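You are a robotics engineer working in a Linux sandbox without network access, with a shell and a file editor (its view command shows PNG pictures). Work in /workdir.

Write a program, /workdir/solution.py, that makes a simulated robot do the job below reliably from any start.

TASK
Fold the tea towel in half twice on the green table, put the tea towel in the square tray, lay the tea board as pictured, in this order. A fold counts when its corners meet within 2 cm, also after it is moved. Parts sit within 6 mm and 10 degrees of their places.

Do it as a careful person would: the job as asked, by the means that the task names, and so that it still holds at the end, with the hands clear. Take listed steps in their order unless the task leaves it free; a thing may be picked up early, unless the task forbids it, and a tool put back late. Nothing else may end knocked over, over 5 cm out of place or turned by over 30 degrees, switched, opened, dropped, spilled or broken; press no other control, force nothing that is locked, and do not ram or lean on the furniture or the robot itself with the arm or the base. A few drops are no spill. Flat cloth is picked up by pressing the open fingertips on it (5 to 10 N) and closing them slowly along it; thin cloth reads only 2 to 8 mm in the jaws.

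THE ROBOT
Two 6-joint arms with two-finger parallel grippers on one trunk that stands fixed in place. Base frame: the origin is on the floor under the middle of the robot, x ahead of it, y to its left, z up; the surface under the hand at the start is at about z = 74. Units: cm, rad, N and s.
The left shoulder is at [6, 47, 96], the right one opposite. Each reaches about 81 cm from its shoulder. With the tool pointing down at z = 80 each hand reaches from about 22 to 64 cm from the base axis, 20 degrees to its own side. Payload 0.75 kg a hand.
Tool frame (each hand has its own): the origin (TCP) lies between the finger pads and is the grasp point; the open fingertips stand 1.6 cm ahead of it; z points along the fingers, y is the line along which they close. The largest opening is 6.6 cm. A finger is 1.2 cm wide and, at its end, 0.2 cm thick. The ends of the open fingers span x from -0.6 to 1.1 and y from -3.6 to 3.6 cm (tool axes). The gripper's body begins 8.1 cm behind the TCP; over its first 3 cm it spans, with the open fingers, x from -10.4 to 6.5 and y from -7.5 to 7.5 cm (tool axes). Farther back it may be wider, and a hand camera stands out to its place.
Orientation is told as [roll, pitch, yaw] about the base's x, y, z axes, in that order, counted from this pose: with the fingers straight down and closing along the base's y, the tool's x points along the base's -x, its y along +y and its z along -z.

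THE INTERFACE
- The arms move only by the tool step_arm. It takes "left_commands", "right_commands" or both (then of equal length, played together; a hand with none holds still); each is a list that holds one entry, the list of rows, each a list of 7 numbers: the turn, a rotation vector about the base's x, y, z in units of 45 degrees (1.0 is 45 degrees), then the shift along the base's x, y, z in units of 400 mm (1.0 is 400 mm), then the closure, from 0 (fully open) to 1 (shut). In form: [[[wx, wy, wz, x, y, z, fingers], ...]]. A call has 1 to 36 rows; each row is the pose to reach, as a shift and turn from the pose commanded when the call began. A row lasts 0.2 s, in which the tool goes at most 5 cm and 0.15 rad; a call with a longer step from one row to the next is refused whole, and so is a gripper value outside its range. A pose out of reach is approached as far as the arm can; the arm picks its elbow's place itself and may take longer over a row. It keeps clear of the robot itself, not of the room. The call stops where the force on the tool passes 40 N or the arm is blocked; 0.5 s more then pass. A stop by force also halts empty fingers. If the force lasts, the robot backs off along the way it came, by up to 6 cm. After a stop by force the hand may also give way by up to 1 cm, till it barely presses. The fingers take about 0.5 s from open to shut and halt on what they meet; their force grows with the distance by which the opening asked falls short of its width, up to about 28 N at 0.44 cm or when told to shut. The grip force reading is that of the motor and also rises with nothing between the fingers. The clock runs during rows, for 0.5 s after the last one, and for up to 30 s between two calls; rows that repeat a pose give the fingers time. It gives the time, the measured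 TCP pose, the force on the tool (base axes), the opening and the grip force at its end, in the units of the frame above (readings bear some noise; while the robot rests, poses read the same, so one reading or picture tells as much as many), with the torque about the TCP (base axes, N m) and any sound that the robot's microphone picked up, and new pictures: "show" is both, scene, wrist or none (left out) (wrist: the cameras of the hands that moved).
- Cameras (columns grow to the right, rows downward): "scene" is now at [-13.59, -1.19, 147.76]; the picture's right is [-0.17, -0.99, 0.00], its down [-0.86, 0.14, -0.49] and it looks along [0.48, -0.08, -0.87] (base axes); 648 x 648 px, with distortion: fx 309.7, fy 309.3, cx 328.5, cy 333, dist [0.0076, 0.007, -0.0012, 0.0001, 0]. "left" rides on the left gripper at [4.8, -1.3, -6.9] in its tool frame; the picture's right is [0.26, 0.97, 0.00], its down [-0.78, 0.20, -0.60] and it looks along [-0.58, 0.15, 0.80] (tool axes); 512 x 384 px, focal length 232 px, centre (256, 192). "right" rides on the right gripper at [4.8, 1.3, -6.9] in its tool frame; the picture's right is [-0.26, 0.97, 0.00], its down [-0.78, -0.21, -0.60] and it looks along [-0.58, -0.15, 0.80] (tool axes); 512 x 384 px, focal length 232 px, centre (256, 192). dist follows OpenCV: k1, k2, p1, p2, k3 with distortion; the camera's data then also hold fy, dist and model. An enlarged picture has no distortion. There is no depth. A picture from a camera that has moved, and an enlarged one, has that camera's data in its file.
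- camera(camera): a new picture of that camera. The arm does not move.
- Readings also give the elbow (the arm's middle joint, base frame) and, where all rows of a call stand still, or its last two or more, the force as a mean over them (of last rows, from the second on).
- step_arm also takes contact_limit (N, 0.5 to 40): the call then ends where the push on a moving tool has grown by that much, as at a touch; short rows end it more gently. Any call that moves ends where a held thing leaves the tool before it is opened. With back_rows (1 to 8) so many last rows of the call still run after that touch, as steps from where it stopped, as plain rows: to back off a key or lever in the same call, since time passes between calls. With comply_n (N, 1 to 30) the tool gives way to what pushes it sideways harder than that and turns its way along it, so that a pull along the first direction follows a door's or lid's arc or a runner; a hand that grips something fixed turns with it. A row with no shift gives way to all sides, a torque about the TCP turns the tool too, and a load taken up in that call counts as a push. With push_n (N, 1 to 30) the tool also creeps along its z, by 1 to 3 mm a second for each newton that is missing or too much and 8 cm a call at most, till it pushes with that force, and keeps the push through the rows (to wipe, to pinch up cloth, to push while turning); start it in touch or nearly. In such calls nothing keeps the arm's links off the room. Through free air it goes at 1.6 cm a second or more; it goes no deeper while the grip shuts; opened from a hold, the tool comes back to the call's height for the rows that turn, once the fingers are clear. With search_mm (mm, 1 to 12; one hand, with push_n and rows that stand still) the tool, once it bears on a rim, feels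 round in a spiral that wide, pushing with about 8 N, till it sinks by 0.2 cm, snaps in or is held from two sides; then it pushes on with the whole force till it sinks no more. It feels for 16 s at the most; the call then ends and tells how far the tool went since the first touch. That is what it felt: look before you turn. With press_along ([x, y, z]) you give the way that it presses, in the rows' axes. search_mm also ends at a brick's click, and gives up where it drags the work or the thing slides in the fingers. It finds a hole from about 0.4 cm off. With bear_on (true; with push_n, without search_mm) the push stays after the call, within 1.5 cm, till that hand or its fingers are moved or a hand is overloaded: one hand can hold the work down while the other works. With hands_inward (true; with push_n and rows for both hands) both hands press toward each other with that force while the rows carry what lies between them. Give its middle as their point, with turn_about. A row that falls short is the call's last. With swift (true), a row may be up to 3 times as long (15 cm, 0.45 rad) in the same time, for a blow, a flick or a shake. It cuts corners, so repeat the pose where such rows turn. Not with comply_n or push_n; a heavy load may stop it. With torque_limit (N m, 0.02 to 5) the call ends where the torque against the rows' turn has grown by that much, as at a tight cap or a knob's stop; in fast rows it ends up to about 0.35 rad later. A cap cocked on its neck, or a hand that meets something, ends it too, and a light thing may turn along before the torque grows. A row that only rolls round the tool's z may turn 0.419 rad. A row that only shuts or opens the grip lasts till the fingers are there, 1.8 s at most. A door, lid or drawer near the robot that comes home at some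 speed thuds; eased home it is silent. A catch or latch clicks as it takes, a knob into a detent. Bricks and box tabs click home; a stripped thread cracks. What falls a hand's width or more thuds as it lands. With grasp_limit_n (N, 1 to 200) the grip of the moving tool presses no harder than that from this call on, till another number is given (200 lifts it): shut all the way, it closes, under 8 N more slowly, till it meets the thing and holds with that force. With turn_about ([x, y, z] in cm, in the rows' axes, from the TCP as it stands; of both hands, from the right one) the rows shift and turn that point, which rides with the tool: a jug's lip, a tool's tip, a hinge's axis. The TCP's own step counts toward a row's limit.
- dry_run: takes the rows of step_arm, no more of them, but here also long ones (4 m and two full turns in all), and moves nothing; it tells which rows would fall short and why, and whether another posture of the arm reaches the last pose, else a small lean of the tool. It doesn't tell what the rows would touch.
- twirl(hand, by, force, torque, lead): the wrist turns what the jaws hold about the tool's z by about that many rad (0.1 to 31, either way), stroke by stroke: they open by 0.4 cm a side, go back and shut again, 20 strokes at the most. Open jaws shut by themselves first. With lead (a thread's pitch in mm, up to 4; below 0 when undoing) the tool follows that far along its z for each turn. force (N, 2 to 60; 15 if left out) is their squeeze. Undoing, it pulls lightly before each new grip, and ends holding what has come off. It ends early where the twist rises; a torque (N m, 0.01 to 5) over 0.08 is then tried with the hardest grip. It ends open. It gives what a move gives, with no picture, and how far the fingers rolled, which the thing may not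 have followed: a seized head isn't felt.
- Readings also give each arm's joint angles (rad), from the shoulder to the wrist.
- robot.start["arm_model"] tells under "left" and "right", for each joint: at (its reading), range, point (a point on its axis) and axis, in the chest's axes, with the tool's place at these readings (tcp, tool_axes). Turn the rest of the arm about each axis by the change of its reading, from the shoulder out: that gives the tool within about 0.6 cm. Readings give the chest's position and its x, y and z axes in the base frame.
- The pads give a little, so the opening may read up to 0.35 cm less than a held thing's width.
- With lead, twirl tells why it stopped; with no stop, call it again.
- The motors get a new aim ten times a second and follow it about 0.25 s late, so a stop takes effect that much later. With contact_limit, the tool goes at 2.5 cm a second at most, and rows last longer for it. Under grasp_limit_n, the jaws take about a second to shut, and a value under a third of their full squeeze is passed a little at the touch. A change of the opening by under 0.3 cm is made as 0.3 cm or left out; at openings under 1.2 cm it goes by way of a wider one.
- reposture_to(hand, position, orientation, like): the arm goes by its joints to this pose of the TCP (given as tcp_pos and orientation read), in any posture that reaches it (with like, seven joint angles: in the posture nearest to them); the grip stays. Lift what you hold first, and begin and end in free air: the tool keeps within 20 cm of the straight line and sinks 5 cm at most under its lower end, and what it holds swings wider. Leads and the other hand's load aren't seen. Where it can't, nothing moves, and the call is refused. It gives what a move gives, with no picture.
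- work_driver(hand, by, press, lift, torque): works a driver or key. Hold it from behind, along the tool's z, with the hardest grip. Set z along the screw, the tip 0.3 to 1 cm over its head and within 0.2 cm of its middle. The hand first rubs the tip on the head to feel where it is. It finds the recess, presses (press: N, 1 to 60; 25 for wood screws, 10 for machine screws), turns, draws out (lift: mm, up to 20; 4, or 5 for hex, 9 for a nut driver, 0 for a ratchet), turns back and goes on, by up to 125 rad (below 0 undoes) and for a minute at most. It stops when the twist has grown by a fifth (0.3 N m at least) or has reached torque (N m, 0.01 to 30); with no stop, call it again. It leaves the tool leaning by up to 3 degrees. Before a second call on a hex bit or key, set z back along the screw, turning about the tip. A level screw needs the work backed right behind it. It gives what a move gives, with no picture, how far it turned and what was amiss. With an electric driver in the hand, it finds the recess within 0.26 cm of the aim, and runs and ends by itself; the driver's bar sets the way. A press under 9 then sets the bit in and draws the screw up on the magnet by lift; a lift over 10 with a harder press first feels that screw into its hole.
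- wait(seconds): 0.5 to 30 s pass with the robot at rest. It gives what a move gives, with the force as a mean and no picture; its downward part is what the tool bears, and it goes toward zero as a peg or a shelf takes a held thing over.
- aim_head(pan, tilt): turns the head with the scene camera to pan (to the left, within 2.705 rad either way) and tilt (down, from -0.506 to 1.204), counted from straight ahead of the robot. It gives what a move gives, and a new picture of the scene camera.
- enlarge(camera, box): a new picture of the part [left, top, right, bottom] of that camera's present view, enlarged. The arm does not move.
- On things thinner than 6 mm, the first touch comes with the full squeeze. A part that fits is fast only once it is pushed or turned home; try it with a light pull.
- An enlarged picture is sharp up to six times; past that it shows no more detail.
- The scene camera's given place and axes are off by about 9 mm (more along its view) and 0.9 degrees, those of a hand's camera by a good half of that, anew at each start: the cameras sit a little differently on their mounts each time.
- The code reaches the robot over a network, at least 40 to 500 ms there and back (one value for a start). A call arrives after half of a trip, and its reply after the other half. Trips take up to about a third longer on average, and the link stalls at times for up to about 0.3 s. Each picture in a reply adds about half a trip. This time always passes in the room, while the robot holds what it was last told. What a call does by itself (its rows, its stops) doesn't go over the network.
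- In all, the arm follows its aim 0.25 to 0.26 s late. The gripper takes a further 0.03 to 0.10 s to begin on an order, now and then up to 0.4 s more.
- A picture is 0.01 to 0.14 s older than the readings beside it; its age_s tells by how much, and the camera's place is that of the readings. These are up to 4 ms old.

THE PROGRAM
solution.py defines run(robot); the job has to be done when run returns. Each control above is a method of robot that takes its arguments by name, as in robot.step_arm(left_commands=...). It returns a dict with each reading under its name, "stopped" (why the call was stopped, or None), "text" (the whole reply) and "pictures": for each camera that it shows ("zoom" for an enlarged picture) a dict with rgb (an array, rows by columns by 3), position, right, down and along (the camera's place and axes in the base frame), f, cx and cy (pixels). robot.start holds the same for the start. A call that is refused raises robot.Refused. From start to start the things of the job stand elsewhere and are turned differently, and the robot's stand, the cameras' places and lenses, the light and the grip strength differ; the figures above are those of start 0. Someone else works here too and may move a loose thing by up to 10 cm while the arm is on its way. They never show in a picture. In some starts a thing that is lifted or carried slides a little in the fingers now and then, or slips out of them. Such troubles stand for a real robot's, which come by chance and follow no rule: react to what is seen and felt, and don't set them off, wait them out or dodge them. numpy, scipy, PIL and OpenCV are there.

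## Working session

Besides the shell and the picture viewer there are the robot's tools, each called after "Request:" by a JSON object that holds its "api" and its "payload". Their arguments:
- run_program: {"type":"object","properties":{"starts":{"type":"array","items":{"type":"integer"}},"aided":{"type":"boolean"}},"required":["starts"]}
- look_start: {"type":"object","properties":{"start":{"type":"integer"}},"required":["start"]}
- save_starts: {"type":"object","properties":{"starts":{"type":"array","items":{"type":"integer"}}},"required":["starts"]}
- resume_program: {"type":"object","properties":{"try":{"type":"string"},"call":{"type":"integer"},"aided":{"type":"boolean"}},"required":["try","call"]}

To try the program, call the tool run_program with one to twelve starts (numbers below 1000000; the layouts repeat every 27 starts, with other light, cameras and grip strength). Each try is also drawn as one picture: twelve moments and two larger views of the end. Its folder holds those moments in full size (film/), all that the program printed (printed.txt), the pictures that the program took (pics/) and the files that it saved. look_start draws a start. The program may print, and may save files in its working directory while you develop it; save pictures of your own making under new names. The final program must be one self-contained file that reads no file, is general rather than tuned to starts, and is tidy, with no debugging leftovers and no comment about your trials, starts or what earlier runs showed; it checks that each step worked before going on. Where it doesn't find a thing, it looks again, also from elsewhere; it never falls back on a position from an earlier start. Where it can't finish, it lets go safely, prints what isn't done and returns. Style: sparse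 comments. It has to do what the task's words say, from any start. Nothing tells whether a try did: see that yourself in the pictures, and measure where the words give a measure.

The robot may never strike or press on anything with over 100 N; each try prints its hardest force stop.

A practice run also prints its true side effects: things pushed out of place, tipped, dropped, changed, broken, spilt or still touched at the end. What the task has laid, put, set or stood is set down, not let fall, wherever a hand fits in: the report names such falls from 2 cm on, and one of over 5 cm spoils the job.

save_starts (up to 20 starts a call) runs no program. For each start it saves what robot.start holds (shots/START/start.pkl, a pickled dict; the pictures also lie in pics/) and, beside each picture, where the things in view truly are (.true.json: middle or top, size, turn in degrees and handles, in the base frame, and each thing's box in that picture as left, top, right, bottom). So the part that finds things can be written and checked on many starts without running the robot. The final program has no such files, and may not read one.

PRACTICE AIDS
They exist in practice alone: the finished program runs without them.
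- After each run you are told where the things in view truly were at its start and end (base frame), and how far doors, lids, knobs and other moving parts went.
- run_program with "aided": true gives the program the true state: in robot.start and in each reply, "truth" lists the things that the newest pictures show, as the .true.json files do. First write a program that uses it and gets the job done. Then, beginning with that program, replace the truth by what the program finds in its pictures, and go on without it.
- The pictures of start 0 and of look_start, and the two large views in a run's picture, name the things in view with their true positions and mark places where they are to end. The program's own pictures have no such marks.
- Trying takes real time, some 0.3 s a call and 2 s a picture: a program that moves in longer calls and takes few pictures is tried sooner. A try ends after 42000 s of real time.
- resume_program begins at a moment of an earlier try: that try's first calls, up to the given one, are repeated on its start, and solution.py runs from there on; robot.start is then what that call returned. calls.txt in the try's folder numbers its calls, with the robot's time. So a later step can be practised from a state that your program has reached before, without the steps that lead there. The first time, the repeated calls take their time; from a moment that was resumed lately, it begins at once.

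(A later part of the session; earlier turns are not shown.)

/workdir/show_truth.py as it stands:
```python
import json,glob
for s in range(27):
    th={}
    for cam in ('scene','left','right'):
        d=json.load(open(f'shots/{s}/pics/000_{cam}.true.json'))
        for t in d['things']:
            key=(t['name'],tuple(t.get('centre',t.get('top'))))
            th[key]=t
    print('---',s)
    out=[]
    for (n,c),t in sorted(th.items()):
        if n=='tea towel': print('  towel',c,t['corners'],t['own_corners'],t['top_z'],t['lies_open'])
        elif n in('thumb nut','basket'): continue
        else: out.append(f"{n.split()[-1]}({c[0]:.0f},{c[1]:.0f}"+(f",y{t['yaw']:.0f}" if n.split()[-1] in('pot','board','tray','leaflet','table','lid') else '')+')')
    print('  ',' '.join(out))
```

Request:
{"api": "run_program", "payload": {"starts": [0], "aided": true}}

```text
start 0: the program crashed; ended at 7 s after 9 calls; force stops 0; side effects: none; picture: runs/004_start0/film.png
truly, at the start (base frame, cm): tea towel middle [51.6, -11.9, 75.8], its own corners [[45.7, -4.6, 74.1], [46.5, -14.3, 74.1], [60.8, -20.5, 74.1], [60.4, -1.5, 74.1]], 34% lying open; green table top [58.8, 15.0, 74.0], turned 90.0 degrees; basket top [58.9, 24.0, 74.5], turned -91.0 degrees; bamboo tea board middle [44.6, -37.8, 75.1], turned -85.0 degrees; cup stand middle [30.4, 26.9, 74.6], turned 100.0 degrees; celadon cup middle [38.9, 29.9, 76.0], turned -96.0 degrees; cup stand middle [38.1, 2.0, 74.6], turned 83.0 degrees; celadon cup middle [40.8, 17.5, 76.0], turned 118.0 degrees; cup stand middle [30.4, 16.2, 74.6], turned 74.0 degrees; celadon cup middle [39.6, -19.7, 76.0], turned 100.0 degrees; small clay pot middle [76.0, -44.0, 76.8], turned -60.0 degrees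; steel infuser middle [50.8, -0.4, 75.8], turned 100.0 degrees; clay lid middle [65.2, -36.2, 75.5], turned -104.0 degrees; thumb nut middle [30.8, 38.0, 74.5], turned -90.0 degrees; thumb nut middle [35.8, 38.0, 74.5], turned -90.0 degrees; square tray middle [58.9, 24.0, 75.5], turned -91.0 degrees
truly, at the end (base frame, cm): tea towel middle [51.6, -11.9, 75.8], its own corners [[45.7, -4.6, 74.1], [46.5, -14.3, 74.1], [60.8, -20.5, 74.1], [60.4, -1.5, 74.1]], 34% lying open; green table top [58.8, 15.0, 74.0], turned 90.0 degrees; basket top [58.9, 24.0, 74.5], turned -91.0 degrees; bamboo tea board middle [44.6, -37.8, 75.1], turned -85.0 degrees; cup stand middle [30.4, 26.9, 74.6], turned 100.0 degrees; celadon cup middle [38.9, 29.9, 76.0], turned -96.0 degrees; cup stand middle [38.1, 2.0, 74.6], turned 83.0 degrees; celadon cup middle [40.8, 17.5, 76.0], turned 118.0 degrees; cup stand middle [30.4, 16.2, 74.6], turned 74.0 degrees; celadon cup middle [39.6, -19.7, 76.0], turned 100.0 degrees; small clay pot middle [76.0, -44.0, 76.8], turned -60.0 degrees; steel infuser middle [50.8, -0.4, 75.8], turned 100.0 degrees; clay lid middle [65.2, -36.2, 75.5], turned -104.0 degrees; cell clamp middle [32.8, 49.2, 74.4], turned -90.0 degrees; thumb nut middle [30.8, 43.0, 74.5], turned -90.0 degrees; cell clamp middle [32.8, 54.0, 74.4], turned -90.0 degrees
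, 3) {'position': array([-11.79,  -0.9 , 149.87]), 'right': array([-0.1003, -0.995 ,  0.    ]), 'down': array([-0.7137,  0.0719, -0.6968]), 'along': array([ 0.6932, -0.0699, -0.7173]), 'f': 1855.9, 'cx': 237.1, 'cy': 221.6, 'age_s': 0.018}
bamboo tea board 4.62 times; it has an f, cx and cy of its own (648, 648, 3) {'position': array([-11.79,  -0.9 , 149.87]), 'right': array([-0.1003, -0.995 ,  0.    ]), 'down': array([-0.7137,  0.0719, -0.6968]), 'along': array([ 0.6932, -0.0699, -0.7173]), 'f': 1431.7, 'cx': -139.6, 'cy': 189.6, 'age_s': 0.038}
small clay pot 10.79 times; it has an f, cx and cy of its own (648, 648, 3) {'position': array([-11.79,  -0.9 , 149.87]), 'right': array([-0.1003, -0.995 ,  0.    ]), 'down': array([-0.7137,  0.0719, -0.6968]), 'along': array([ 0.6932, -0.0699, -0.7173]), 'f': 3343.2, 'cx': -651.6, 'cy': 755.6, 'age_s': 0.023}
clay lid 11.98 times; it has an f, cx and cy of its own (648, 648, 3) {'position': array([-11.79,  -0.9 , 149.87]), 'right': array([-0.1003, -0.995 ,  0.    ]), 'down': array([-0.7137,  0.0719, -0.6968]), 'along': array([ 0.6932, -0.0699, -0.7173]), 'f': 3709.1, 'cx': -603.4, 'cy': 527.4, 'age_s': 0.023}
steel infuser 11.98 times; it has an f, cx and cy of its own (648, 648, 3) {'position': array([-11.79,  -0.9 , 149.87]), 'right': array([-0.1003, -0.995 ,  0.    ]), 'down': array([-0.7137,  0.0719, -0.6968]), 'along': array([ 0.6932, -0.0699, -0.7173]), 'f': 3709.1, 'cx': 593.5, 'cy': 60.1, 'age_s': 0.032}
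celadon cup 11.99 times; it has an f, cx and cy of its own (648, 648, 3) {'position': array([-11.79,  -0.9 , 149.87]), 'right': array([-0.1003, -0.995 ,  0.    ]), 'down': array([-0.7137,  0.0719, -0.6968]), 'along': array([ 0.6932, -0.0699, -0.7173]), 'f': 3714.7, 'cx': -233.6, 'cy': -228.7, 'age_s': 0.041}
cup stand 11.98 times; it has an f, cx and cy of its own (648, 648, 3) {'position': array([-11.79,  -0.9 , 149.87]), 'right': array([-0.1003, -0.995 ,  0.    ]), 'down': array([-0.7137,  0.0719, -0.6968]), 'along': array([ 0.6932, -0.0699, -0.7173]), 'f': 3709.1, 'cx': 1287.2, 'cy': -731.7, 'age_s': 0.04}
Traceback (most recent call last):
  File "solution.py", line 22, in run
    u,v=proj(p,th['tea set leaflet']['centre'])
               ~~^^^^^^^^^^^^^^^^^^^
KeyError: 'tea set leaflet'
```

Request:
{"api": "run_program", "payload": {"starts": [1], "aided": true}}

```text
start 1: the program ran to its end; ended at 7 s after 14 calls; force stops 0; side effects: none; picture: runs/005_start1/film.png
truly, at the start (base frame, cm): tea towel middle [51.6, -11.9, 75.8], its own corners [[45.7, -4.6, 74.1], [46.5, -14.3, 74.1], [60.8, -20.5, 74.1], [60.4, -1.5, 74.1]], 34% lying open; green table top [58.8, 15.0, 74.0], turned 90.0 degrees; basket top [55.4, 16.0, 74.5], turned 91.0 degrees; bamboo tea board middle [43.8, -43.5, 75.1], turned -89.0 degrees; cup stand middle [31.6, 31.9, 74.6], turned -108.0 degrees; celadon cup middle [54.0, 34.1, 76.0], turned 166.0 degrees; cup stand middle [34.5, 16.5, 74.6], turned -161.0 degrees; celadon cup middle [30.3, -11.2, 76.0], turned 68.0 degrees; cup stand middle [35.4, -24.0, 74.6], turned -119.0 degrees; celadon cup middle [39.1, 0.4, 76.0], turned 145.0 degrees; small clay pot middle [71.3, -43.5, 76.8],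 turned 16.0 degrees; steel infuser middle [46.1, -27.1, 75.8], turned 53.0 degrees; clay lid middle [66.7, -15.8, 75.5], turned -70.0 degrees; square tray middle [55.4, 16.0, 75.5], turned 91.0 degrees; tea set leaflet middle [82.7, -15.5, 87.3], turned -90.0 degrees; thumb nut middle [35.8, 38.0, 74.5], turned -90.0 degrees
truly, at the end (base frame, cm): tea towel middle [51.6, -11.9, 75.8], its own corners [[45.7, -4.6, 74.1], [46.5, -14.3, 74.1], [60.8, -20.5, 74.1], [60.4, -1.5, 74.1]], 34% lying open; green table top [58.8, 15.0, 74.0], turned 90.0 degrees; basket top [55.4, 16.0, 74.5], turned 91.0 degrees; bamboo tea board middle [43.8, -43.5, 75.1], turned -89.0 degrees; cup stand middle [31.6, 31.9, 74.6], turned -108.0 degrees; celadon cup middle [54.0, 34.1, 76.0], turned 166.0 degrees; cup stand middle [34.5, 16.5, 74.6], turned -161.0 degrees; celadon cup middle [30.3, -11.2, 76.0], turned 68.0 degrees; cup stand middle [35.4, -24.0, 74.6], turned -119.0 degrees; celadon cup middle [39.1, 0.4, 76.0], turned 145.0 degrees; small clay pot middle [71.3, -43.5, 76.8], turned 16.0 degrees; steel infuser middle [46.1, -27.1, 75.8], turned 53.0 degrees; clay lid middle [66.7, -15.8, 75.5], turned -70.0 degrees; cell clamp middle [32.8, 49.2, 74.4], turned -90.0 degrees; cell clamp middle [32.8, 54.0, 74.4], turned -90.0 degrees; thumb nut middle [30.8, 43.0, 74.5], turned -90.0 degrees
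ze': [1.4, 4.9, 0.8], 'yaw': -90.0, 'tilt': 0, 'foot_top_z': [74.0, 74.7]}, {'name': 'cell clamp', 'centre': [32.8, 54.0, 74.4], 'size': [1.4, 4.9, 0.8], 'yaw': -90.0, 'tilt': 0, 'foot_top_z': [74.0, 74.7]}, {'name': 'thumb nut', 'centre': [30.8, 43.0, 74.5], 'size': [1.6, 1.6, 1.1], 'yaw': -90.0, 'tilt': 0, 'foot_top_z': [74.0, 75.1]}]
tea towel 6.00 times; it has an f, cx and cy of its own (648, 648, 3) {'position': array([-11.79,  -0.89, 149.86]), 'right': array([-0.0992, -0.9951,  0.    ]), 'down': array([-0.7142,  0.0712, -0.6964]), 'along': array([ 0.6929, -0.0691, -0.7177]), 'f': 1569.6, 'cx': 255.1, 'cy': 239.6, 'age_s': 0.048}
bamboo tea board 4.63 times; it has an f, cx and cy of its own (648, 648, 3) {'position': array([-11.79,  -0.89, 149.86]), 'right': array([-0.0992, -0.9951,  0.    ]), 'down': array([-0.7142,  0.0712, -0.6964]), 'along': array([ 0.6929, -0.0691, -0.7177]), 'f': 1211.4, 'cx': -143.9, 'cy': 207.9, 'age_s': 0.049}
small clay pot 10.80 times; it has an f, cx and cy of its own (648, 648, 3) {'position': array([-11.79,  -0.89, 149.86]), 'right': array([-0.0992, -0.9951,  0.    ]), 'down': array([-0.7142,  0.0712, -0.6964]), 'along': array([ 0.6929, -0.0691, -0.7177]), 'f': 2828.2, 'cx': -522.7, 'cy': 614.9, 'age_s': 0.029}
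clay lid 11.99 times; it has an f, cx and cy of its own (648, 648, 3) {'position': array([-11.79,  -0.89, 149.86]), 'right': array([-0.0992, -0.9951,  0.    ]), 'down': array([-0.7142,  0.0712, -0.6964]), 'along': array([ 0.6929, -0.0691, -0.7177]), 'f': 3139.2, 'cx': 126.1, 'cy': 479.4, 'age_s': 0.03}
steel infuser 11.97 times; it has an f, cx and cy of its own (648, 648, 3) {'position': array([-11.79,  -0.89, 149.86]), 'right': array([-0.0992, -0.9951,  0.    ]), 'down': array([-0.7142,  0.0712, -0.6964]), 'along': array([ 0.6929, -0.0691, -0.7177]), 'f': 3134.5, 'cx': -340.5, 'cy': 47.9, 'age_s': 0.027}
celadon cup 11.97 times; it has an f, cx and cy of its own (648, 648, 3) {'position': array([-11.79,  -0.89, 149.86]), 'right': array([-0.0992, -0.9951,  0.    ]), 'down': array([-0.7142,  0.0712, -0.6964]), 'along': array([ 0.6929, -0.0691, -0.7177]), 'f': 3134.5, 'cx': 557.5, 'cy': -215.4, 'age_s': 0.028}
cup stand 11.99 times; it has an f, cx and cy of its own (648, 648, 3) {'position': array([-11.79,  -0.89, 149.86]), 'right': array([-0.0992, -0.9951,  0.    ]), 'down': array([-0.7142,  0.0712, -0.6964]), 'along': array([ 0.6929, -0.0691, -0.7177]), 'f': 3139.2, 'cx': -317.4, 'cy': -276.5, 'age_s': 0.049}
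```

```bash
cd /workdir; cat > mont.py <<'E'
import cv2,sys,numpy as np,os
def mont(files,out,cols=3,w=None,label=True):
    ims=[cv2.imread(f) if isinstance(f,str) else f for f in files]
    if w: ims=[cv2.resize(i,(w,int(i.shape[0]*w/i.shape[1])),interpolation=cv2.INTER_AREA if w<i.shape[1] else cv2.INTER_CUBIC) for i in ims]
    H=max(i.shape[0] for i in ims);W=max(i.shape[1] for i in ims)
    rows=(len(ims)+cols-1)//cols
    M=np.zeros((rows*H,cols*W,3),np.uint8)
    for k,i in enumerate(ims):
        i=i.copy()
        if label and isinstance(files[k],str): cv2.putText(i,os.path.basename(files[k])[:-4],(3,14),0,0.5,(0,255,255),1)
        M[k//cols*H:k//cols*H+i.shape[0],k%cols*W:k%cols*W+i.shape[1]]=i
    cv2.imwrite(out,M)
if __name__=='__main__':
    mont(sys.argv[4:],sys.argv[1],int(sys.argv[2]),int(sys.argv[3]) or None)
E
ls runs/005_start1/pics/*.png; python3 mont.py pics/a.png 2 0 runs/005_start1/pics/01[1-4]_zoom.png;  python3 mont.py pics/b.png 4 480 runs/005_start1/pics/00[3-9]_zoom.png runs/005_start1/pics/010_zoom.png
```

```text
runs/005_start1/pics/000_left.png
runs/005_start1/pics/000_right.png
runs/005_start1/pics/000_scene.png
runs/005_start1/pics/002_scene.png
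runs/005_start1/pics/003_zoom.png
runs/005_start1/pics/004_zoom.png
runs/005_start1/pics/005_zoom.png
runs/005_start1/pics/006_zoom.png
runs/005_start1/pics/007_zoom.png
runs/005_start1/pics/008_zoom.png
runs/005_start1/pics/009_zoom.png
runs/005_start1/pics/010_zoom.png
runs/005_start1/pics/011_zoom.png
runs/005_start1/pics/012_zoom.png
runs/005_start1/pics/013_zoom.png
runs/005_start1/pics/014_zoom.png
```

View /workdir/pics/a.png

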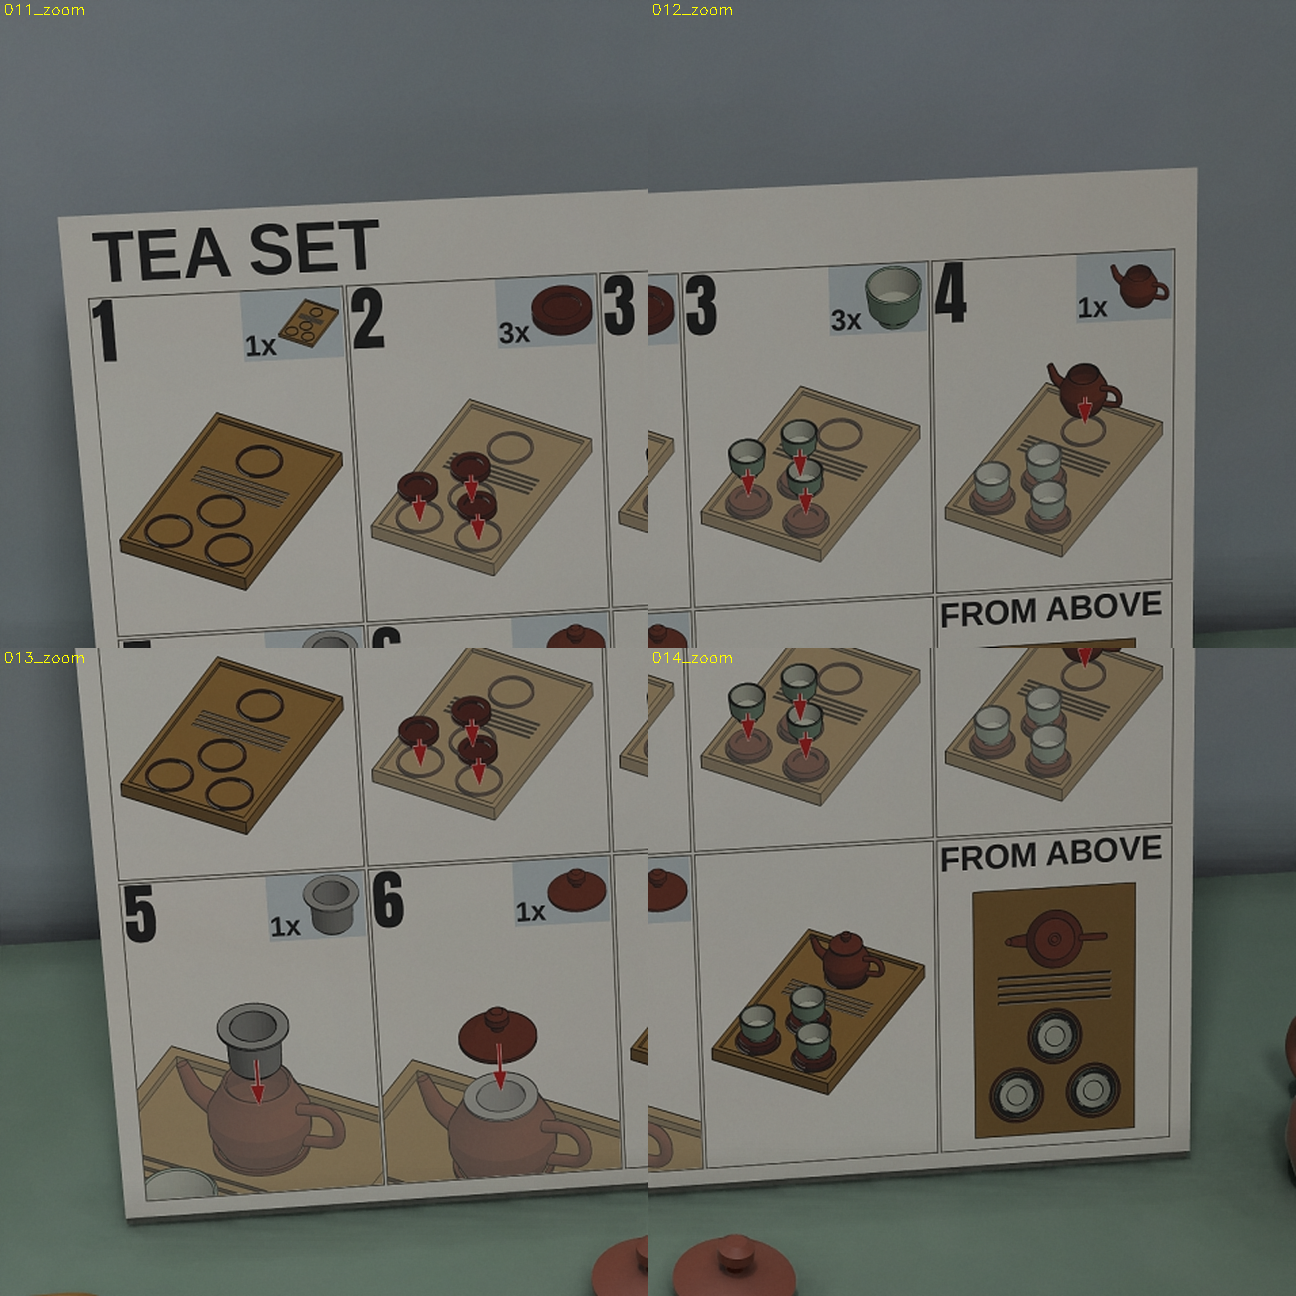

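View /workdir/pics/b.png

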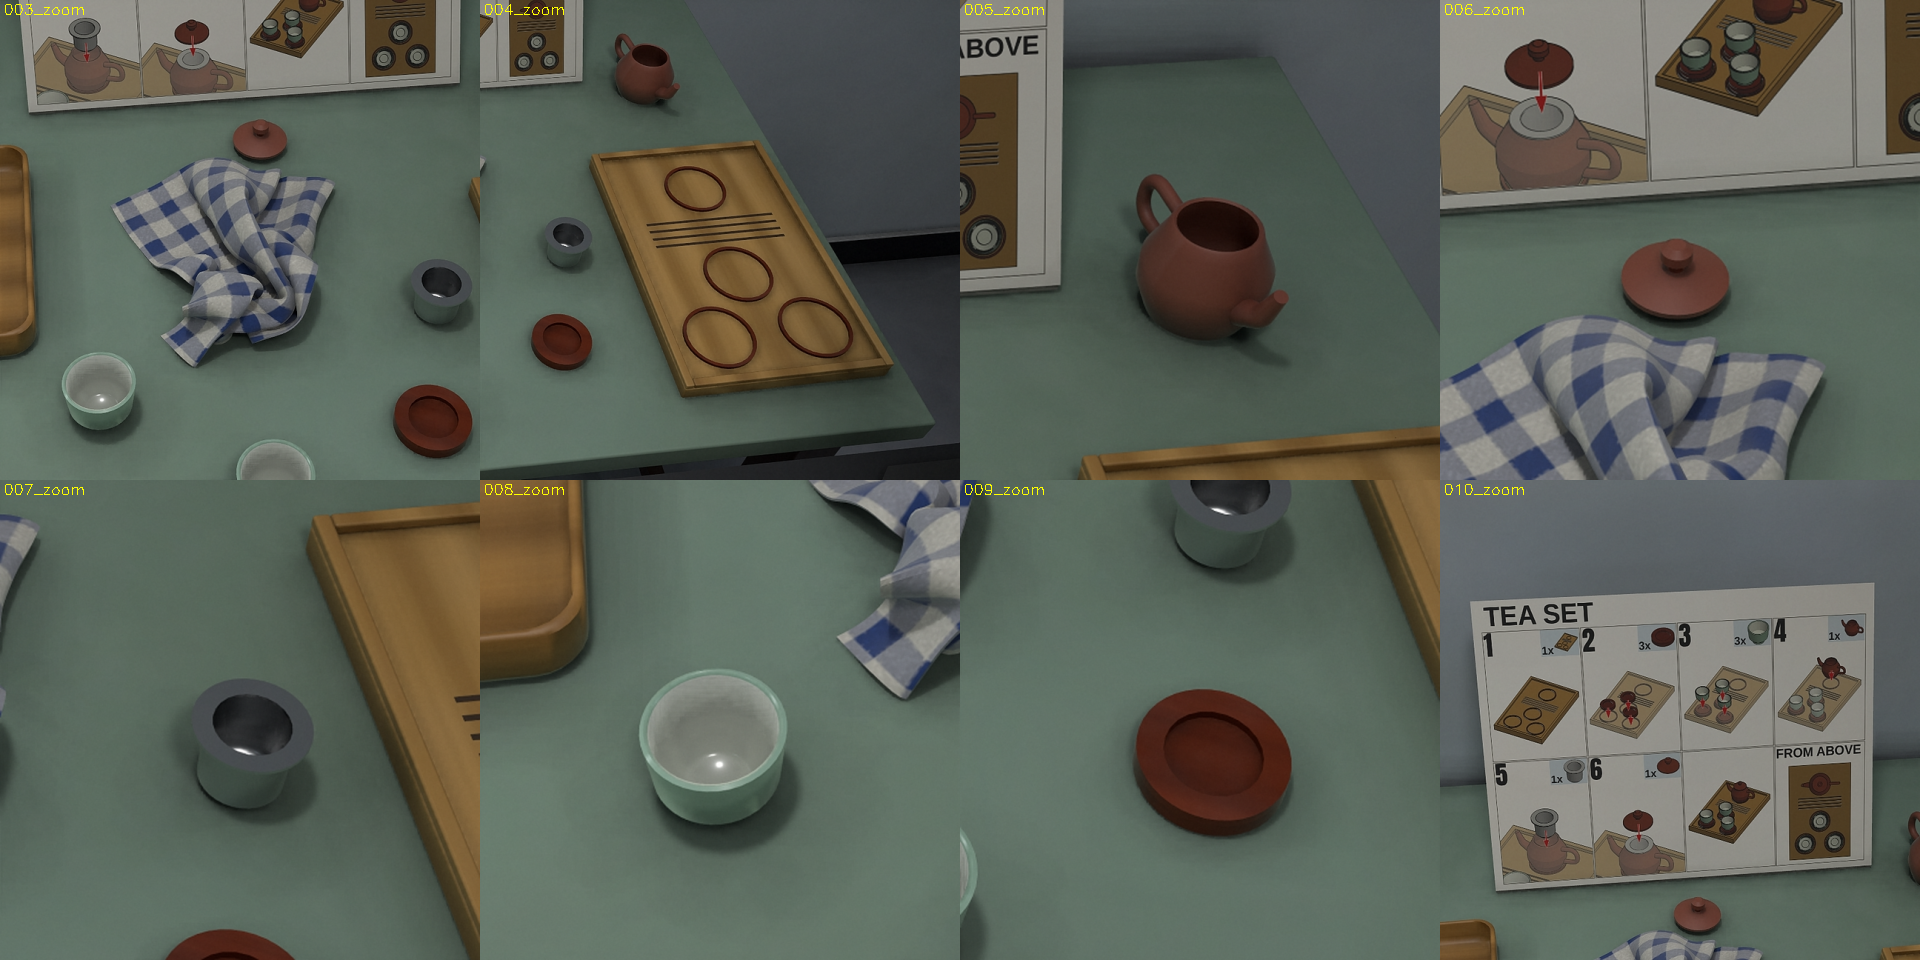

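```bash
cd /workdir; mkdir -p exp
cat > exp/lib0.py <<'E'
import numpy as np, time, json, pickle
from scipy.spatial.transform import Rotation as Rot
R0=np.diag([-1.,1,-1])
SH={'left':np.array([6,47,96.]),'right':np.array([6,-47,96.])}
def rv(v): return Rot.from_rotvec(v).as_matrix()
def tool(yaw,lean=0.,toward=0.):
    return rv(lean*np.array([np.sin(toward),-np.cos(toward),0]))@rv([0,0,yaw])@R0
def bearing(h,p): return np.arctan2(p[1]-SH[h][1],p[0]-SH[h][0])
def need_lean(h,p,lim=58.):
    b=bearing(h,p)
    for l in np.arange(0,1.2,0.02):
        w=np.array(p)-20*tool(0,l,b)[:,2]
        if np.linalg.norm(w-SH[h])<lim: return l
    return 1.2
def proj(p, X):
    d=np.array(X)-p['position']
    return p['cx']+p['f']*d@p['right']/(d@p['along']), p['cy']+p['f']*d@p['down']/(d@p['along'])
class B:
    def __init__(s,robot):
        s.r=robot; s.last=robot.start; s.g={h:(0. if s.last[h+'_opening']>6 else 1. if s.last[h+'_opening']<1.2 else 1-s.last[h+'_opening']/6.6) for h in SH}; s.t0=time.time(); s.scene=robot.start['pictures'].get('scene')
    def p(s,h): return np.array(s.last[h+'_tcp_pos'])
    def R(s,h): return Rot.from_euler('xyz',s.last[h+'_orientation']).as_matrix()@R0
    def path(s,goals,speed=3.,turn=.12,n=None,**kw):
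        # goals: hand -> list of (p,R,g)
        K=len(next(iter(goals.values())))
        cur={h:(s.p(h),s.R(h),s.g[h]) for h in goals}
        tr={h:[] for h in goals}
        for k in range(K):
            nx={h:tuple(c if g is None else (np.array(g,float) if i<2 else g) for i,(c,g) in enumerate(zip(cur[h],goals[h][k]))) for h in goals}
            w={h:Rot.from_matrix(nx[h][1]@cur[h][1].T).as_rotvec() for h in goals}
            m=n or max(1,*[int(np.ceil(max(np.linalg.norm(nx[h][0]-cur[h][0])/speed,np.linalg.norm(w[h])/turn))) for h in goals])
            for h in goals:
                for i in range(1,m+1):
                    a=i/m
                    tr[h].append((cur[h][0]+a*(nx[h][0]-cur[h][0]),rv(a*w[h])@cur[h][1],cur[h][2]+a*(nx[h][2]-cur[h][2])))
            cur=nx
        base={h:(s.p(h),s.R(h)) for h in goals}
        N=len(next(iter(tr.values())))
        for a in range(0,N,36):
            args={}
            for h in goals:
                args[h+'_commands']=[[[*(Rot.from_matrix(R@base[h][1].T).as_rotvec()/(np.pi/4)).tolist(),*((p-base[h][0])/40).tolist(),float(np.clip(g,0,1))] for p,R,g in tr[h][a:a+36]]]
                base[h]=tr[h][min(a+36,N)-1][:2]; s.g[h]=tr[h][min(a+36,N)-1][2]
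            s.last=s.r.step_arm(**args,**kw)
            if s.last['stopped']: print('STOP',s.last['stopped']); break
        return s.last
    def go(s,h,p=None,R=None,g=None,**kw): return s.path({h:[(p,R,g)]},**kw)
    def say(s,h,tag=''):
        l=s.last; print(tag,'t',l['time_s'],'rt %.0f'%(time.time()-s.t0),h,l[h+'_tcp_pos'],l[h+'_orientation'],'F',l[h+'_ft_force'],'open',l[h+'_opening'],l[h+'_grip_force'],flush=True)
    def head(s,pan,tilt):
        s.last=s.r.aim_head(pan=pan,tilt=tilt); s.scene=s.last['pictures']['scene']; return s.last
    def zoom(s,X,h=65):
        if s.scene is None: s.scene=s.r.camera(camera='scene')['pictures']['scene']
        u,v=proj(s.scene,X); q=s.r.enlarge(camera='scene',box=[int(u-h),int(v-h),int(u+h),int(v+h)])
        for t in q.get('truth',[]):
            if t['name']=='tea towel': print('   towel',t['own_corners'],t['lies_open'],t['top_z'],{k:v for k,v in t.items() if k not in('own_corners','lies_open','top_z','corners','name','box')}); s.towel=t
        return q
    def pinch(s,h,xy,yaw,w=4.,lean=None,push=6,z=74.,nclose=8,hover=7):
        p=np.array([*xy,z+1.6])
        l=need_lean(h,p) if lean is None else lean
        R=tool(yaw,l,bearing(h,p))
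        tip=np.array([*xy,z])
        s.go(h,tip-1.6*R[:,2]+[0,0,hover],R,1-w/6.6); s.go(h,tip-1.6*R[:,2]+[0,0,2.5],R)
        s.say(h,'hover')
        s.go(h,tip-1.6*R[:,2]+[0,0,-2],R,speed=.4,contact_limit=5); s.say(h,'touch')
        s.go(h,n=4,push_n=push,press_along=[0,0,-1]); s.say(h,'push')
        s.go(h,g=1,n=nclose,push_n=push,press_along=[0,0,-1]); s.say(h,'shut')
E
cat > exp/e1.py <<'E'
def run(robot):
    b=B(robot)
    b.path({'left':[([30,45,105],None,0)],'right':[([40,-40,100],None,0)]})
    b.head(-0.1,0.85)
    b.zoom([51,-12,76])
    b.pinch('right',(59,-18.5),0.6)
    print(b.last['text'])
    b.zoom([59,-18,76],30)
    robot.camera(camera='right')
    p=b.p('right')
    b.go('right',p+[0,0,8]); b.say('right'); b.zoom([51,-12,80])
    robot.camera(camera='right')
    b.go('right',[52,-14,100]); b.say('right'); b.zoom([51,-12,85])
    b.go('right',[50,-14,118],tool(0.6,0.5,0.6)); b.say('right'); b.zoom([51,-12,95],90)
    b.last=robot.wait(seconds=3); b.say('right'); b.zoom([51,-12,95],90)
E
cat exp/lib0.py exp/e1.py > solution.py
```

```text
(no output)
```

Request:
{"api": "run_program", "payload": {"starts": [0], "aided": true}}

```text
start 0: the program ran to its end; ended at 31 s after 19 calls; force stops 0; side effects: te towel is still touched; picture: runs/006_start0/film.png
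truly, at the start (base frame, cm): tea towel middle [51.6, -11.9, 75.8], its own corners [[45.7, -4.6, 74.1], [46.5, -14.3, 74.1], [60.8, -20.5, 74.1], [60.4, -1.5, 74.1]], 34% lying open; green table top [58.8, 15.0, 74.0], turned 90.0 degrees; basket top [58.9, 24.0, 74.5], turned -91.0 degrees; bamboo tea board middle [44.6, -37.8, 75.1], turned -85.0 degrees; cup stand middle [30.4, 26.9, 74.6], turned 100.0 degrees; celadon cup middle [38.9, 29.9, 76.0], turned -96.0 degrees; cup stand middle [38.1, 2.0, 74.6], turned 83.0 degrees; celadon cup middle [40.8, 17.5, 76.0], turned 118.0 degrees; cup stand middle [30.4, 16.2, 74.6], turned 74.0 degrees; celadon cup middle [39.6, -19.7, 76.0], turned 100.0 degrees; small clay pot middle [76.0, -44.0, 76.8], turned -60.0 degrees; steel infuser middle [50.8, -0.4, 75.8], turned 100.0 degrees; clay lid middle [65.2, -36.2, 75.5], turned -104.0 degrees; thumb nut middle [30.8, 38.0, 74.5], turned -90.0 degrees; thumb nut middle [35.8, 38.0, 74.5], turned -90.0 degrees; square tray middle [58.9, 24.0, 75.5], turned -91.0 degrees
truly, at the end (base frame, cm): tea towel middle [51.5, -12.4, 99.0], its own corners [[50.5, -8.3, 81.5], [46.2, -12.5, 90.5], [52.1, -13.6, 113.8], [52.8, -5.7, 93.9]], 11% lying open; green table top [58.8, 15.0, 74.0], turned 90.0 degrees; basket top [58.9, 24.0, 74.5], turned -91.0 degrees; bamboo tea board middle [44.6, -37.8, 75.1], turned -85.0 degrees; cup stand middle [30.4, 26.9, 74.6], turned 100.0 degrees; celadon cup middle [38.9, 29.9, 76.0], turned -96.0 degrees; cup stand middle [38.1, 2.0, 74.6], turned 83.0 degrees; celadon cup middle [40.8, 17.5, 76.0], turned 118.0 degrees; cup stand middle [30.4, 16.2, 74.6], turned 74.0 degrees; celadon cup middle [39.6, -19.7, 76.0], turned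 100.0 degrees; small clay pot middle [76.0, -44.0, 76.8], turned -60.0 degrees; steel infuser middle [50.8, -0.4, 75.8], turned 100.0 degrees; clay lid middle [65.2, -36.2, 75.5], turned -104.0 degrees; thumb nut middle [30.8, 43.0, 74.5], turned -90.0 degrees; thumb nut middle [35.8, 43.0, 74.5], turned -90.0 degrees; cell clamp middle [32.8, 49.2, 74.4], turned -90.0 degrees
 [-0.01, -0.114, 0.605] F [-14.9, -8.7, 2.5] open 3.9 0.1
STOP stopped in row 9 (right hand): the force on the tool changed by as much as was asked; the commanded pose now lies on the row's line, as far along as the tool got
touch t 12.3 rt 38 right [59.04, -18.31, 75.91] [-0.011, -0.129, 0.599] F [-4.2, -1.7, 1.1] open 3.87 0.1
push t 13.8 rt 53 right [59.16, -18.22, 75.9] [-0.011, -0.136, 0.601] F [-11.5, -6.8, 6.3] open 3.9 0.1
shut t 18.9 rt 102 right [59.62, -18.1, 75.88] [-0.018, -0.157, 0.602] F [9.4, 5.2, 10.8] open 0.21 28.0
time_s: 18.9
left_tcp_pos: [30.3, 44.88, 105.22]
left_orientation: [-0.005, 0.014, 0.0]
left_ft_force: [-1.3, 0.4, -1.7]
left_mean force: [-1.47, 0.13, -1.1]
left_torque: [-0.04, -0.08, 0.01]
left_opening: 6.6
left_grip_force: 0.0
left_joint angles: [0.082, -0.372, 0.0, 1.972, 0.005, 1.553, 0.082]
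left_elbow: [0.71, 47.4, 126.1]
right_tcp_pos: [59.62, -18.1, 75.88]
right_orientation: [-0.018, -0.157, 0.602]
right_ft_force: [9.4, 5.2, 10.8]
right_mean force: [-0.69, -0.58, 9.41]
right_torque: [-0.19, 0.33, -0.03]
right_opening: 0.21
right_grip_force: 28.0
right_joint angles: [0.494, 1.079, 0.0, 0.806, -0.002, 1.1, -0.106]
right_elbow: [31.8, -33.11, 104.9]
right joints allow a turn about the tool's z of: [3.142, -2.967]
chest position: [-0.03, 0.02, 96.0]
chest axes: [[1.0, 0.0, 0.0003], [0.0, 1.0, -0.0001], [-0.0003, 0.0001, 1.0]]
head pan, tilt: [-0.099, 0.848]
   towel [[45.7, -4.7, 74.1], [46.5, -14.3, 74.1], [60.6, -18.7, 74.0], [60.4, -1.5, 74.1]] 0.35 79.2 {'centre': [52.0, -12.2, 75.7]}
 t 20.9 rt 123 right [58.52, -18.67, 80.1] [-0.01, -0.093, 0.601] F [-2.7, -1.5, -4.7] open 0.21 28.0
   towel [[45.7, -4.7, 74.1], [46.5, -14.3, 74.1], [59.1, -19.4, 77.4], [60.5, -1.5, 74.1]] 0.35 79.6 {'centre': [51.7, -12.2, 76.0]}
 t 23.9 rt 146 right [53.44, -13.76, 101.21] [-0.016, -0.138, 0.602] F [-4.1, -3.7, -0.3] open 0.21 28.4
   towel [[44.5, -5.6, 74.1], [45.9, -15.8, 76.1], [54.1, -14.4, 98.4], [62.9, -13.9, 78.9]] 0.15 100.4 {'centre': [52.7, -12.4, 84.6]}
 t 26.4 rt 164 right [50.65, -13.52, 116.55] [-0.004, -0.473, 0.602] F [9.0, 6.4, 5.1] open 0.21 27.4
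   towel [[50.4, -9.5, 81.3], [47.0, -13.3, 90.3], [52.1, -13.6, 113.7], [53.6, -6.2, 93.7]] 0.1 115.6 {'centre': [51.7, -12.8, 99.0]}
 t 30.4 rt 185 right [50.69, -13.47, 116.34] [-0.003, -0.47, 0.604] F [8.6, 6.2, 5.0] open 0.21 27.9
   towel [[50.3, -8.3, 81.5], [46.2, -12.5, 90.5], [52.1, -13.6, 113.8], [52.8, -5.8, 93.9]] 0.11 115.6 {'centre': [51.4, -12.4, 99.0]}
```

```bash
cd /workdir; d=$(ls -d runs/* | tail -1); cat $d/printed.txt | grep -v '^left_\|^chest'; python3 mont.py pics/a.png 4 480 $(ls $d/pics/*.png | tail -8)
```

```text
   towel [[45.7, -4.6, 74.1], [46.5, -14.3, 74.1], [60.8, -20.5, 74.1], [60.4, -1.5, 74.1]] 0.34 79.7 {'centre': [51.6, -11.9, 75.8]}
hover t 9.8 rt 23 right [58.7, -18.55, 78.13] [-0.01, -0.114, 0.605] F [-14.9, -8.7, 2.5] open 3.9 0.1
STOP stopped in row 9 (right hand): the force on the tool changed by as much as was asked; the commanded pose now lies on the row's line, as far along as the tool got
touch t 12.3 rt 38 right [59.04, -18.31, 75.91] [-0.011, -0.129, 0.599] F [-4.2, -1.7, 1.1] open 3.87 0.1
push t 13.8 rt 53 right [59.16, -18.22, 75.9] [-0.011, -0.136, 0.601] F [-11.5, -6.8, 6.3] open 3.9 0.1
shut t 18.9 rt 102 right [59.62, -18.1, 75.88] [-0.018, -0.157, 0.602] F [9.4, 5.2, 10.8] open 0.21 28.0
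time_s: 18.9
right_tcp_pos: [59.62, -18.1, 75.88]
right_orientation: [-0.018, -0.157, 0.602]
right_ft_force: [9.4, 5.2, 10.8]
right_mean force: [-0.69, -0.58, 9.41]
right_torque: [-0.19, 0.33, -0.03]
right_opening: 0.21
right_grip_force: 28.0
right_joint angles: [0.494, 1.079, 0.0, 0.806, -0.002, 1.1, -0.106]
right_elbow: [31.8, -33.11, 104.9]
right joints allow a turn about the tool's z of: [3.142, -2.967]
head pan, tilt: [-0.099, 0.848]
   towel [[45.7, -4.7, 74.1], [46.5, -14.3, 74.1], [60.6, -18.7, 74.0], [60.4, -1.5, 74.1]] 0.35 79.2 {'centre': [52.0, -12.2, 75.7]}
 t 20.9 rt 123 right [58.52, -18.67, 80.1] [-0.01, -0.093, 0.601] F [-2.7, -1.5, -4.7] open 0.21 28.0
   towel [[45.7, -4.7, 74.1], [46.5, -14.3, 74.1], [59.1, -19.4, 77.4], [60.5, -1.5, 74.1]] 0.35 79.6 {'centre': [51.7, -12.2, 76.0]}
 t 23.9 rt 146 right [53.44, -13.76, 101.21] [-0.016, -0.138, 0.602] F [-4.1, -3.7, -0.3] open 0.21 28.4
   towel [[44.5, -5.6, 74.1], [45.9, -15.8, 76.1], [54.1, -14.4, 98.4], [62.9, -13.9, 78.9]] 0.15 100.4 {'centre': [52.7, -12.4, 84.6]}
 t 26.4 rt 164 right [50.65, -13.52, 116.55] [-0.004, -0.473, 0.602] F [9.0, 6.4, 5.1] open 0.21 27.4
   towel [[50.4, -9.5, 81.3], [47.0, -13.3, 90.3], [52.1, -13.6, 113.7], [53.6, -6.2, 93.7]] 0.1 115.6 {'centre': [51.7, -12.8, 99.0]}
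 t 30.4 rt 185 right [50.69, -13.47, 116.34] [-0.003, -0.47, 0.604] F [8.6, 6.2, 5.0] open 0.21 27.9
   towel [[50.3, -8.3, 81.5], [46.2, -12.5, 90.5], [52.1, -13.6, 113.8], [52.8, -5.8, 93.9]] 0.11 115.6 {'centre': [51.4, -12.4, 99.0]}
```

View /workdir/pics/a.png

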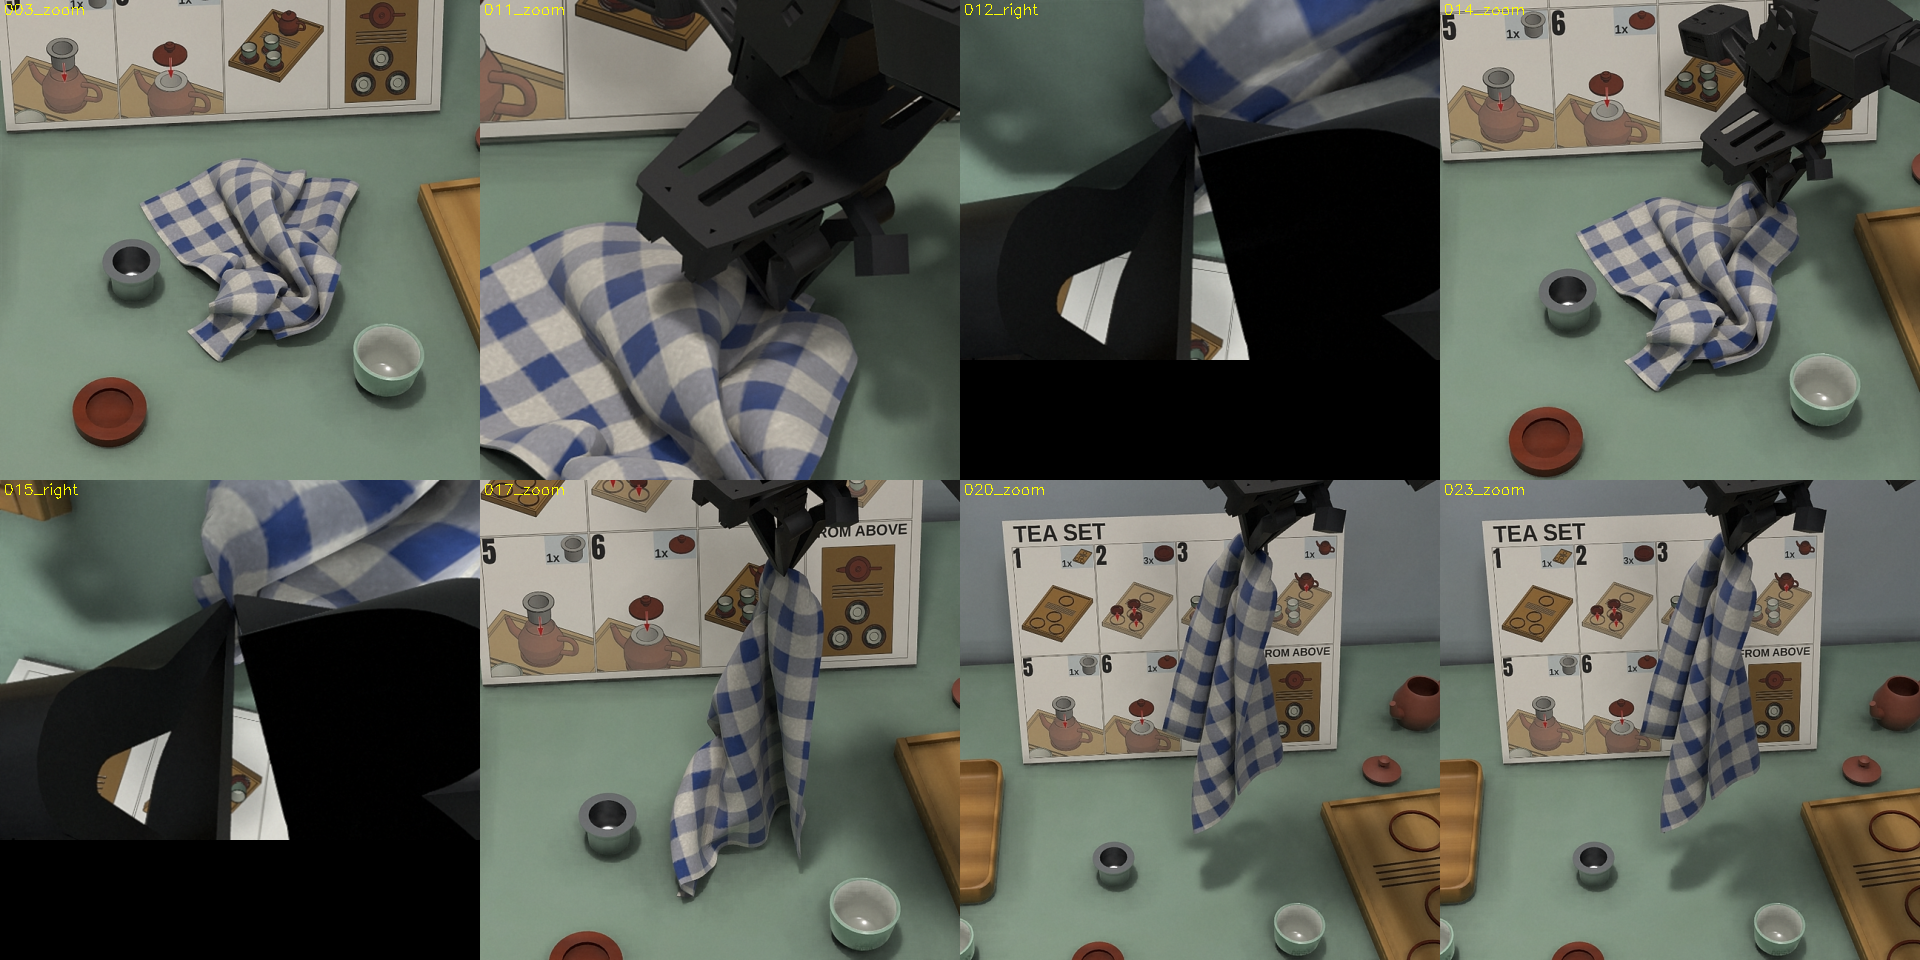

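```bash
cd /workdir
cat > exp/e2.py <<'E'
def run(robot):
    import sys
    sys.stdout=open('log.txt','w')
    b=B(robot)
    b.path({'left':[([30,45,105],None,0)],'right':[([30,-47,105],None,0)]},speed=4.5)
    r=b.head(-0.08,0.87)
    th=r['truth']; f=b.scene['f']
    for y in (35,-5,-45): b.zoom([48,y,75],int(0.29*f))
    T={t['name']:t for t in th}
    b.zoom(T['tea towel']['centre'],int(0.16*f))
    bd=np.array(T['bamboo tea board']['centre'])
    b.zoom(bd,int(0.21*f))
    rec=[]
    for dx,dy,z,yaw,lean in [(-6,0,92,0,0),(-6,0,92,0.8,0),(-2,4,92,1.57,0),(-6,0,92,-0.8,0),(0,6,92,-1.57,0),(-6,0,92,0,0),(-12,0,86,0,0),(-3,0,86,0,0),(4,0,86,0,0),(0,0,88,0,0.5),(-6,0,88,0,-0.3),(-8,8,90,0,0),(-8,-8,90,0,0),(-6,0,100,0,0),(-6,0,92,0,0)]:
        p=np.array([bd[0]+dx,bd[1]+dy,z]); R=tool(yaw,lean,bearing('right',p))
        b.go('right',p,R,speed=4.5,turn=.14)
        b.last=robot.camera(camera='right') | {k:v for k,v in b.last.items() if k.startswith(('left','right'))} if False else b.last
        w=robot.wait(seconds=0.5); b.last=w
        q=robot.camera(camera='right')
        rec.append(dict(goal=(p,R),read={k:v for k,v in w.items() if k not in('pictures',)},pic=q['pictures']['right'],keys=list(q)))
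    pickle.dump(dict(rec=rec,truth=th,model=robot.start['arm_model']),open('cal.pkl','wb'))
    sys.stdout.flush()
E
cat exp/lib0.py exp/e2.py > solution.py
```

```text
(no output)
```

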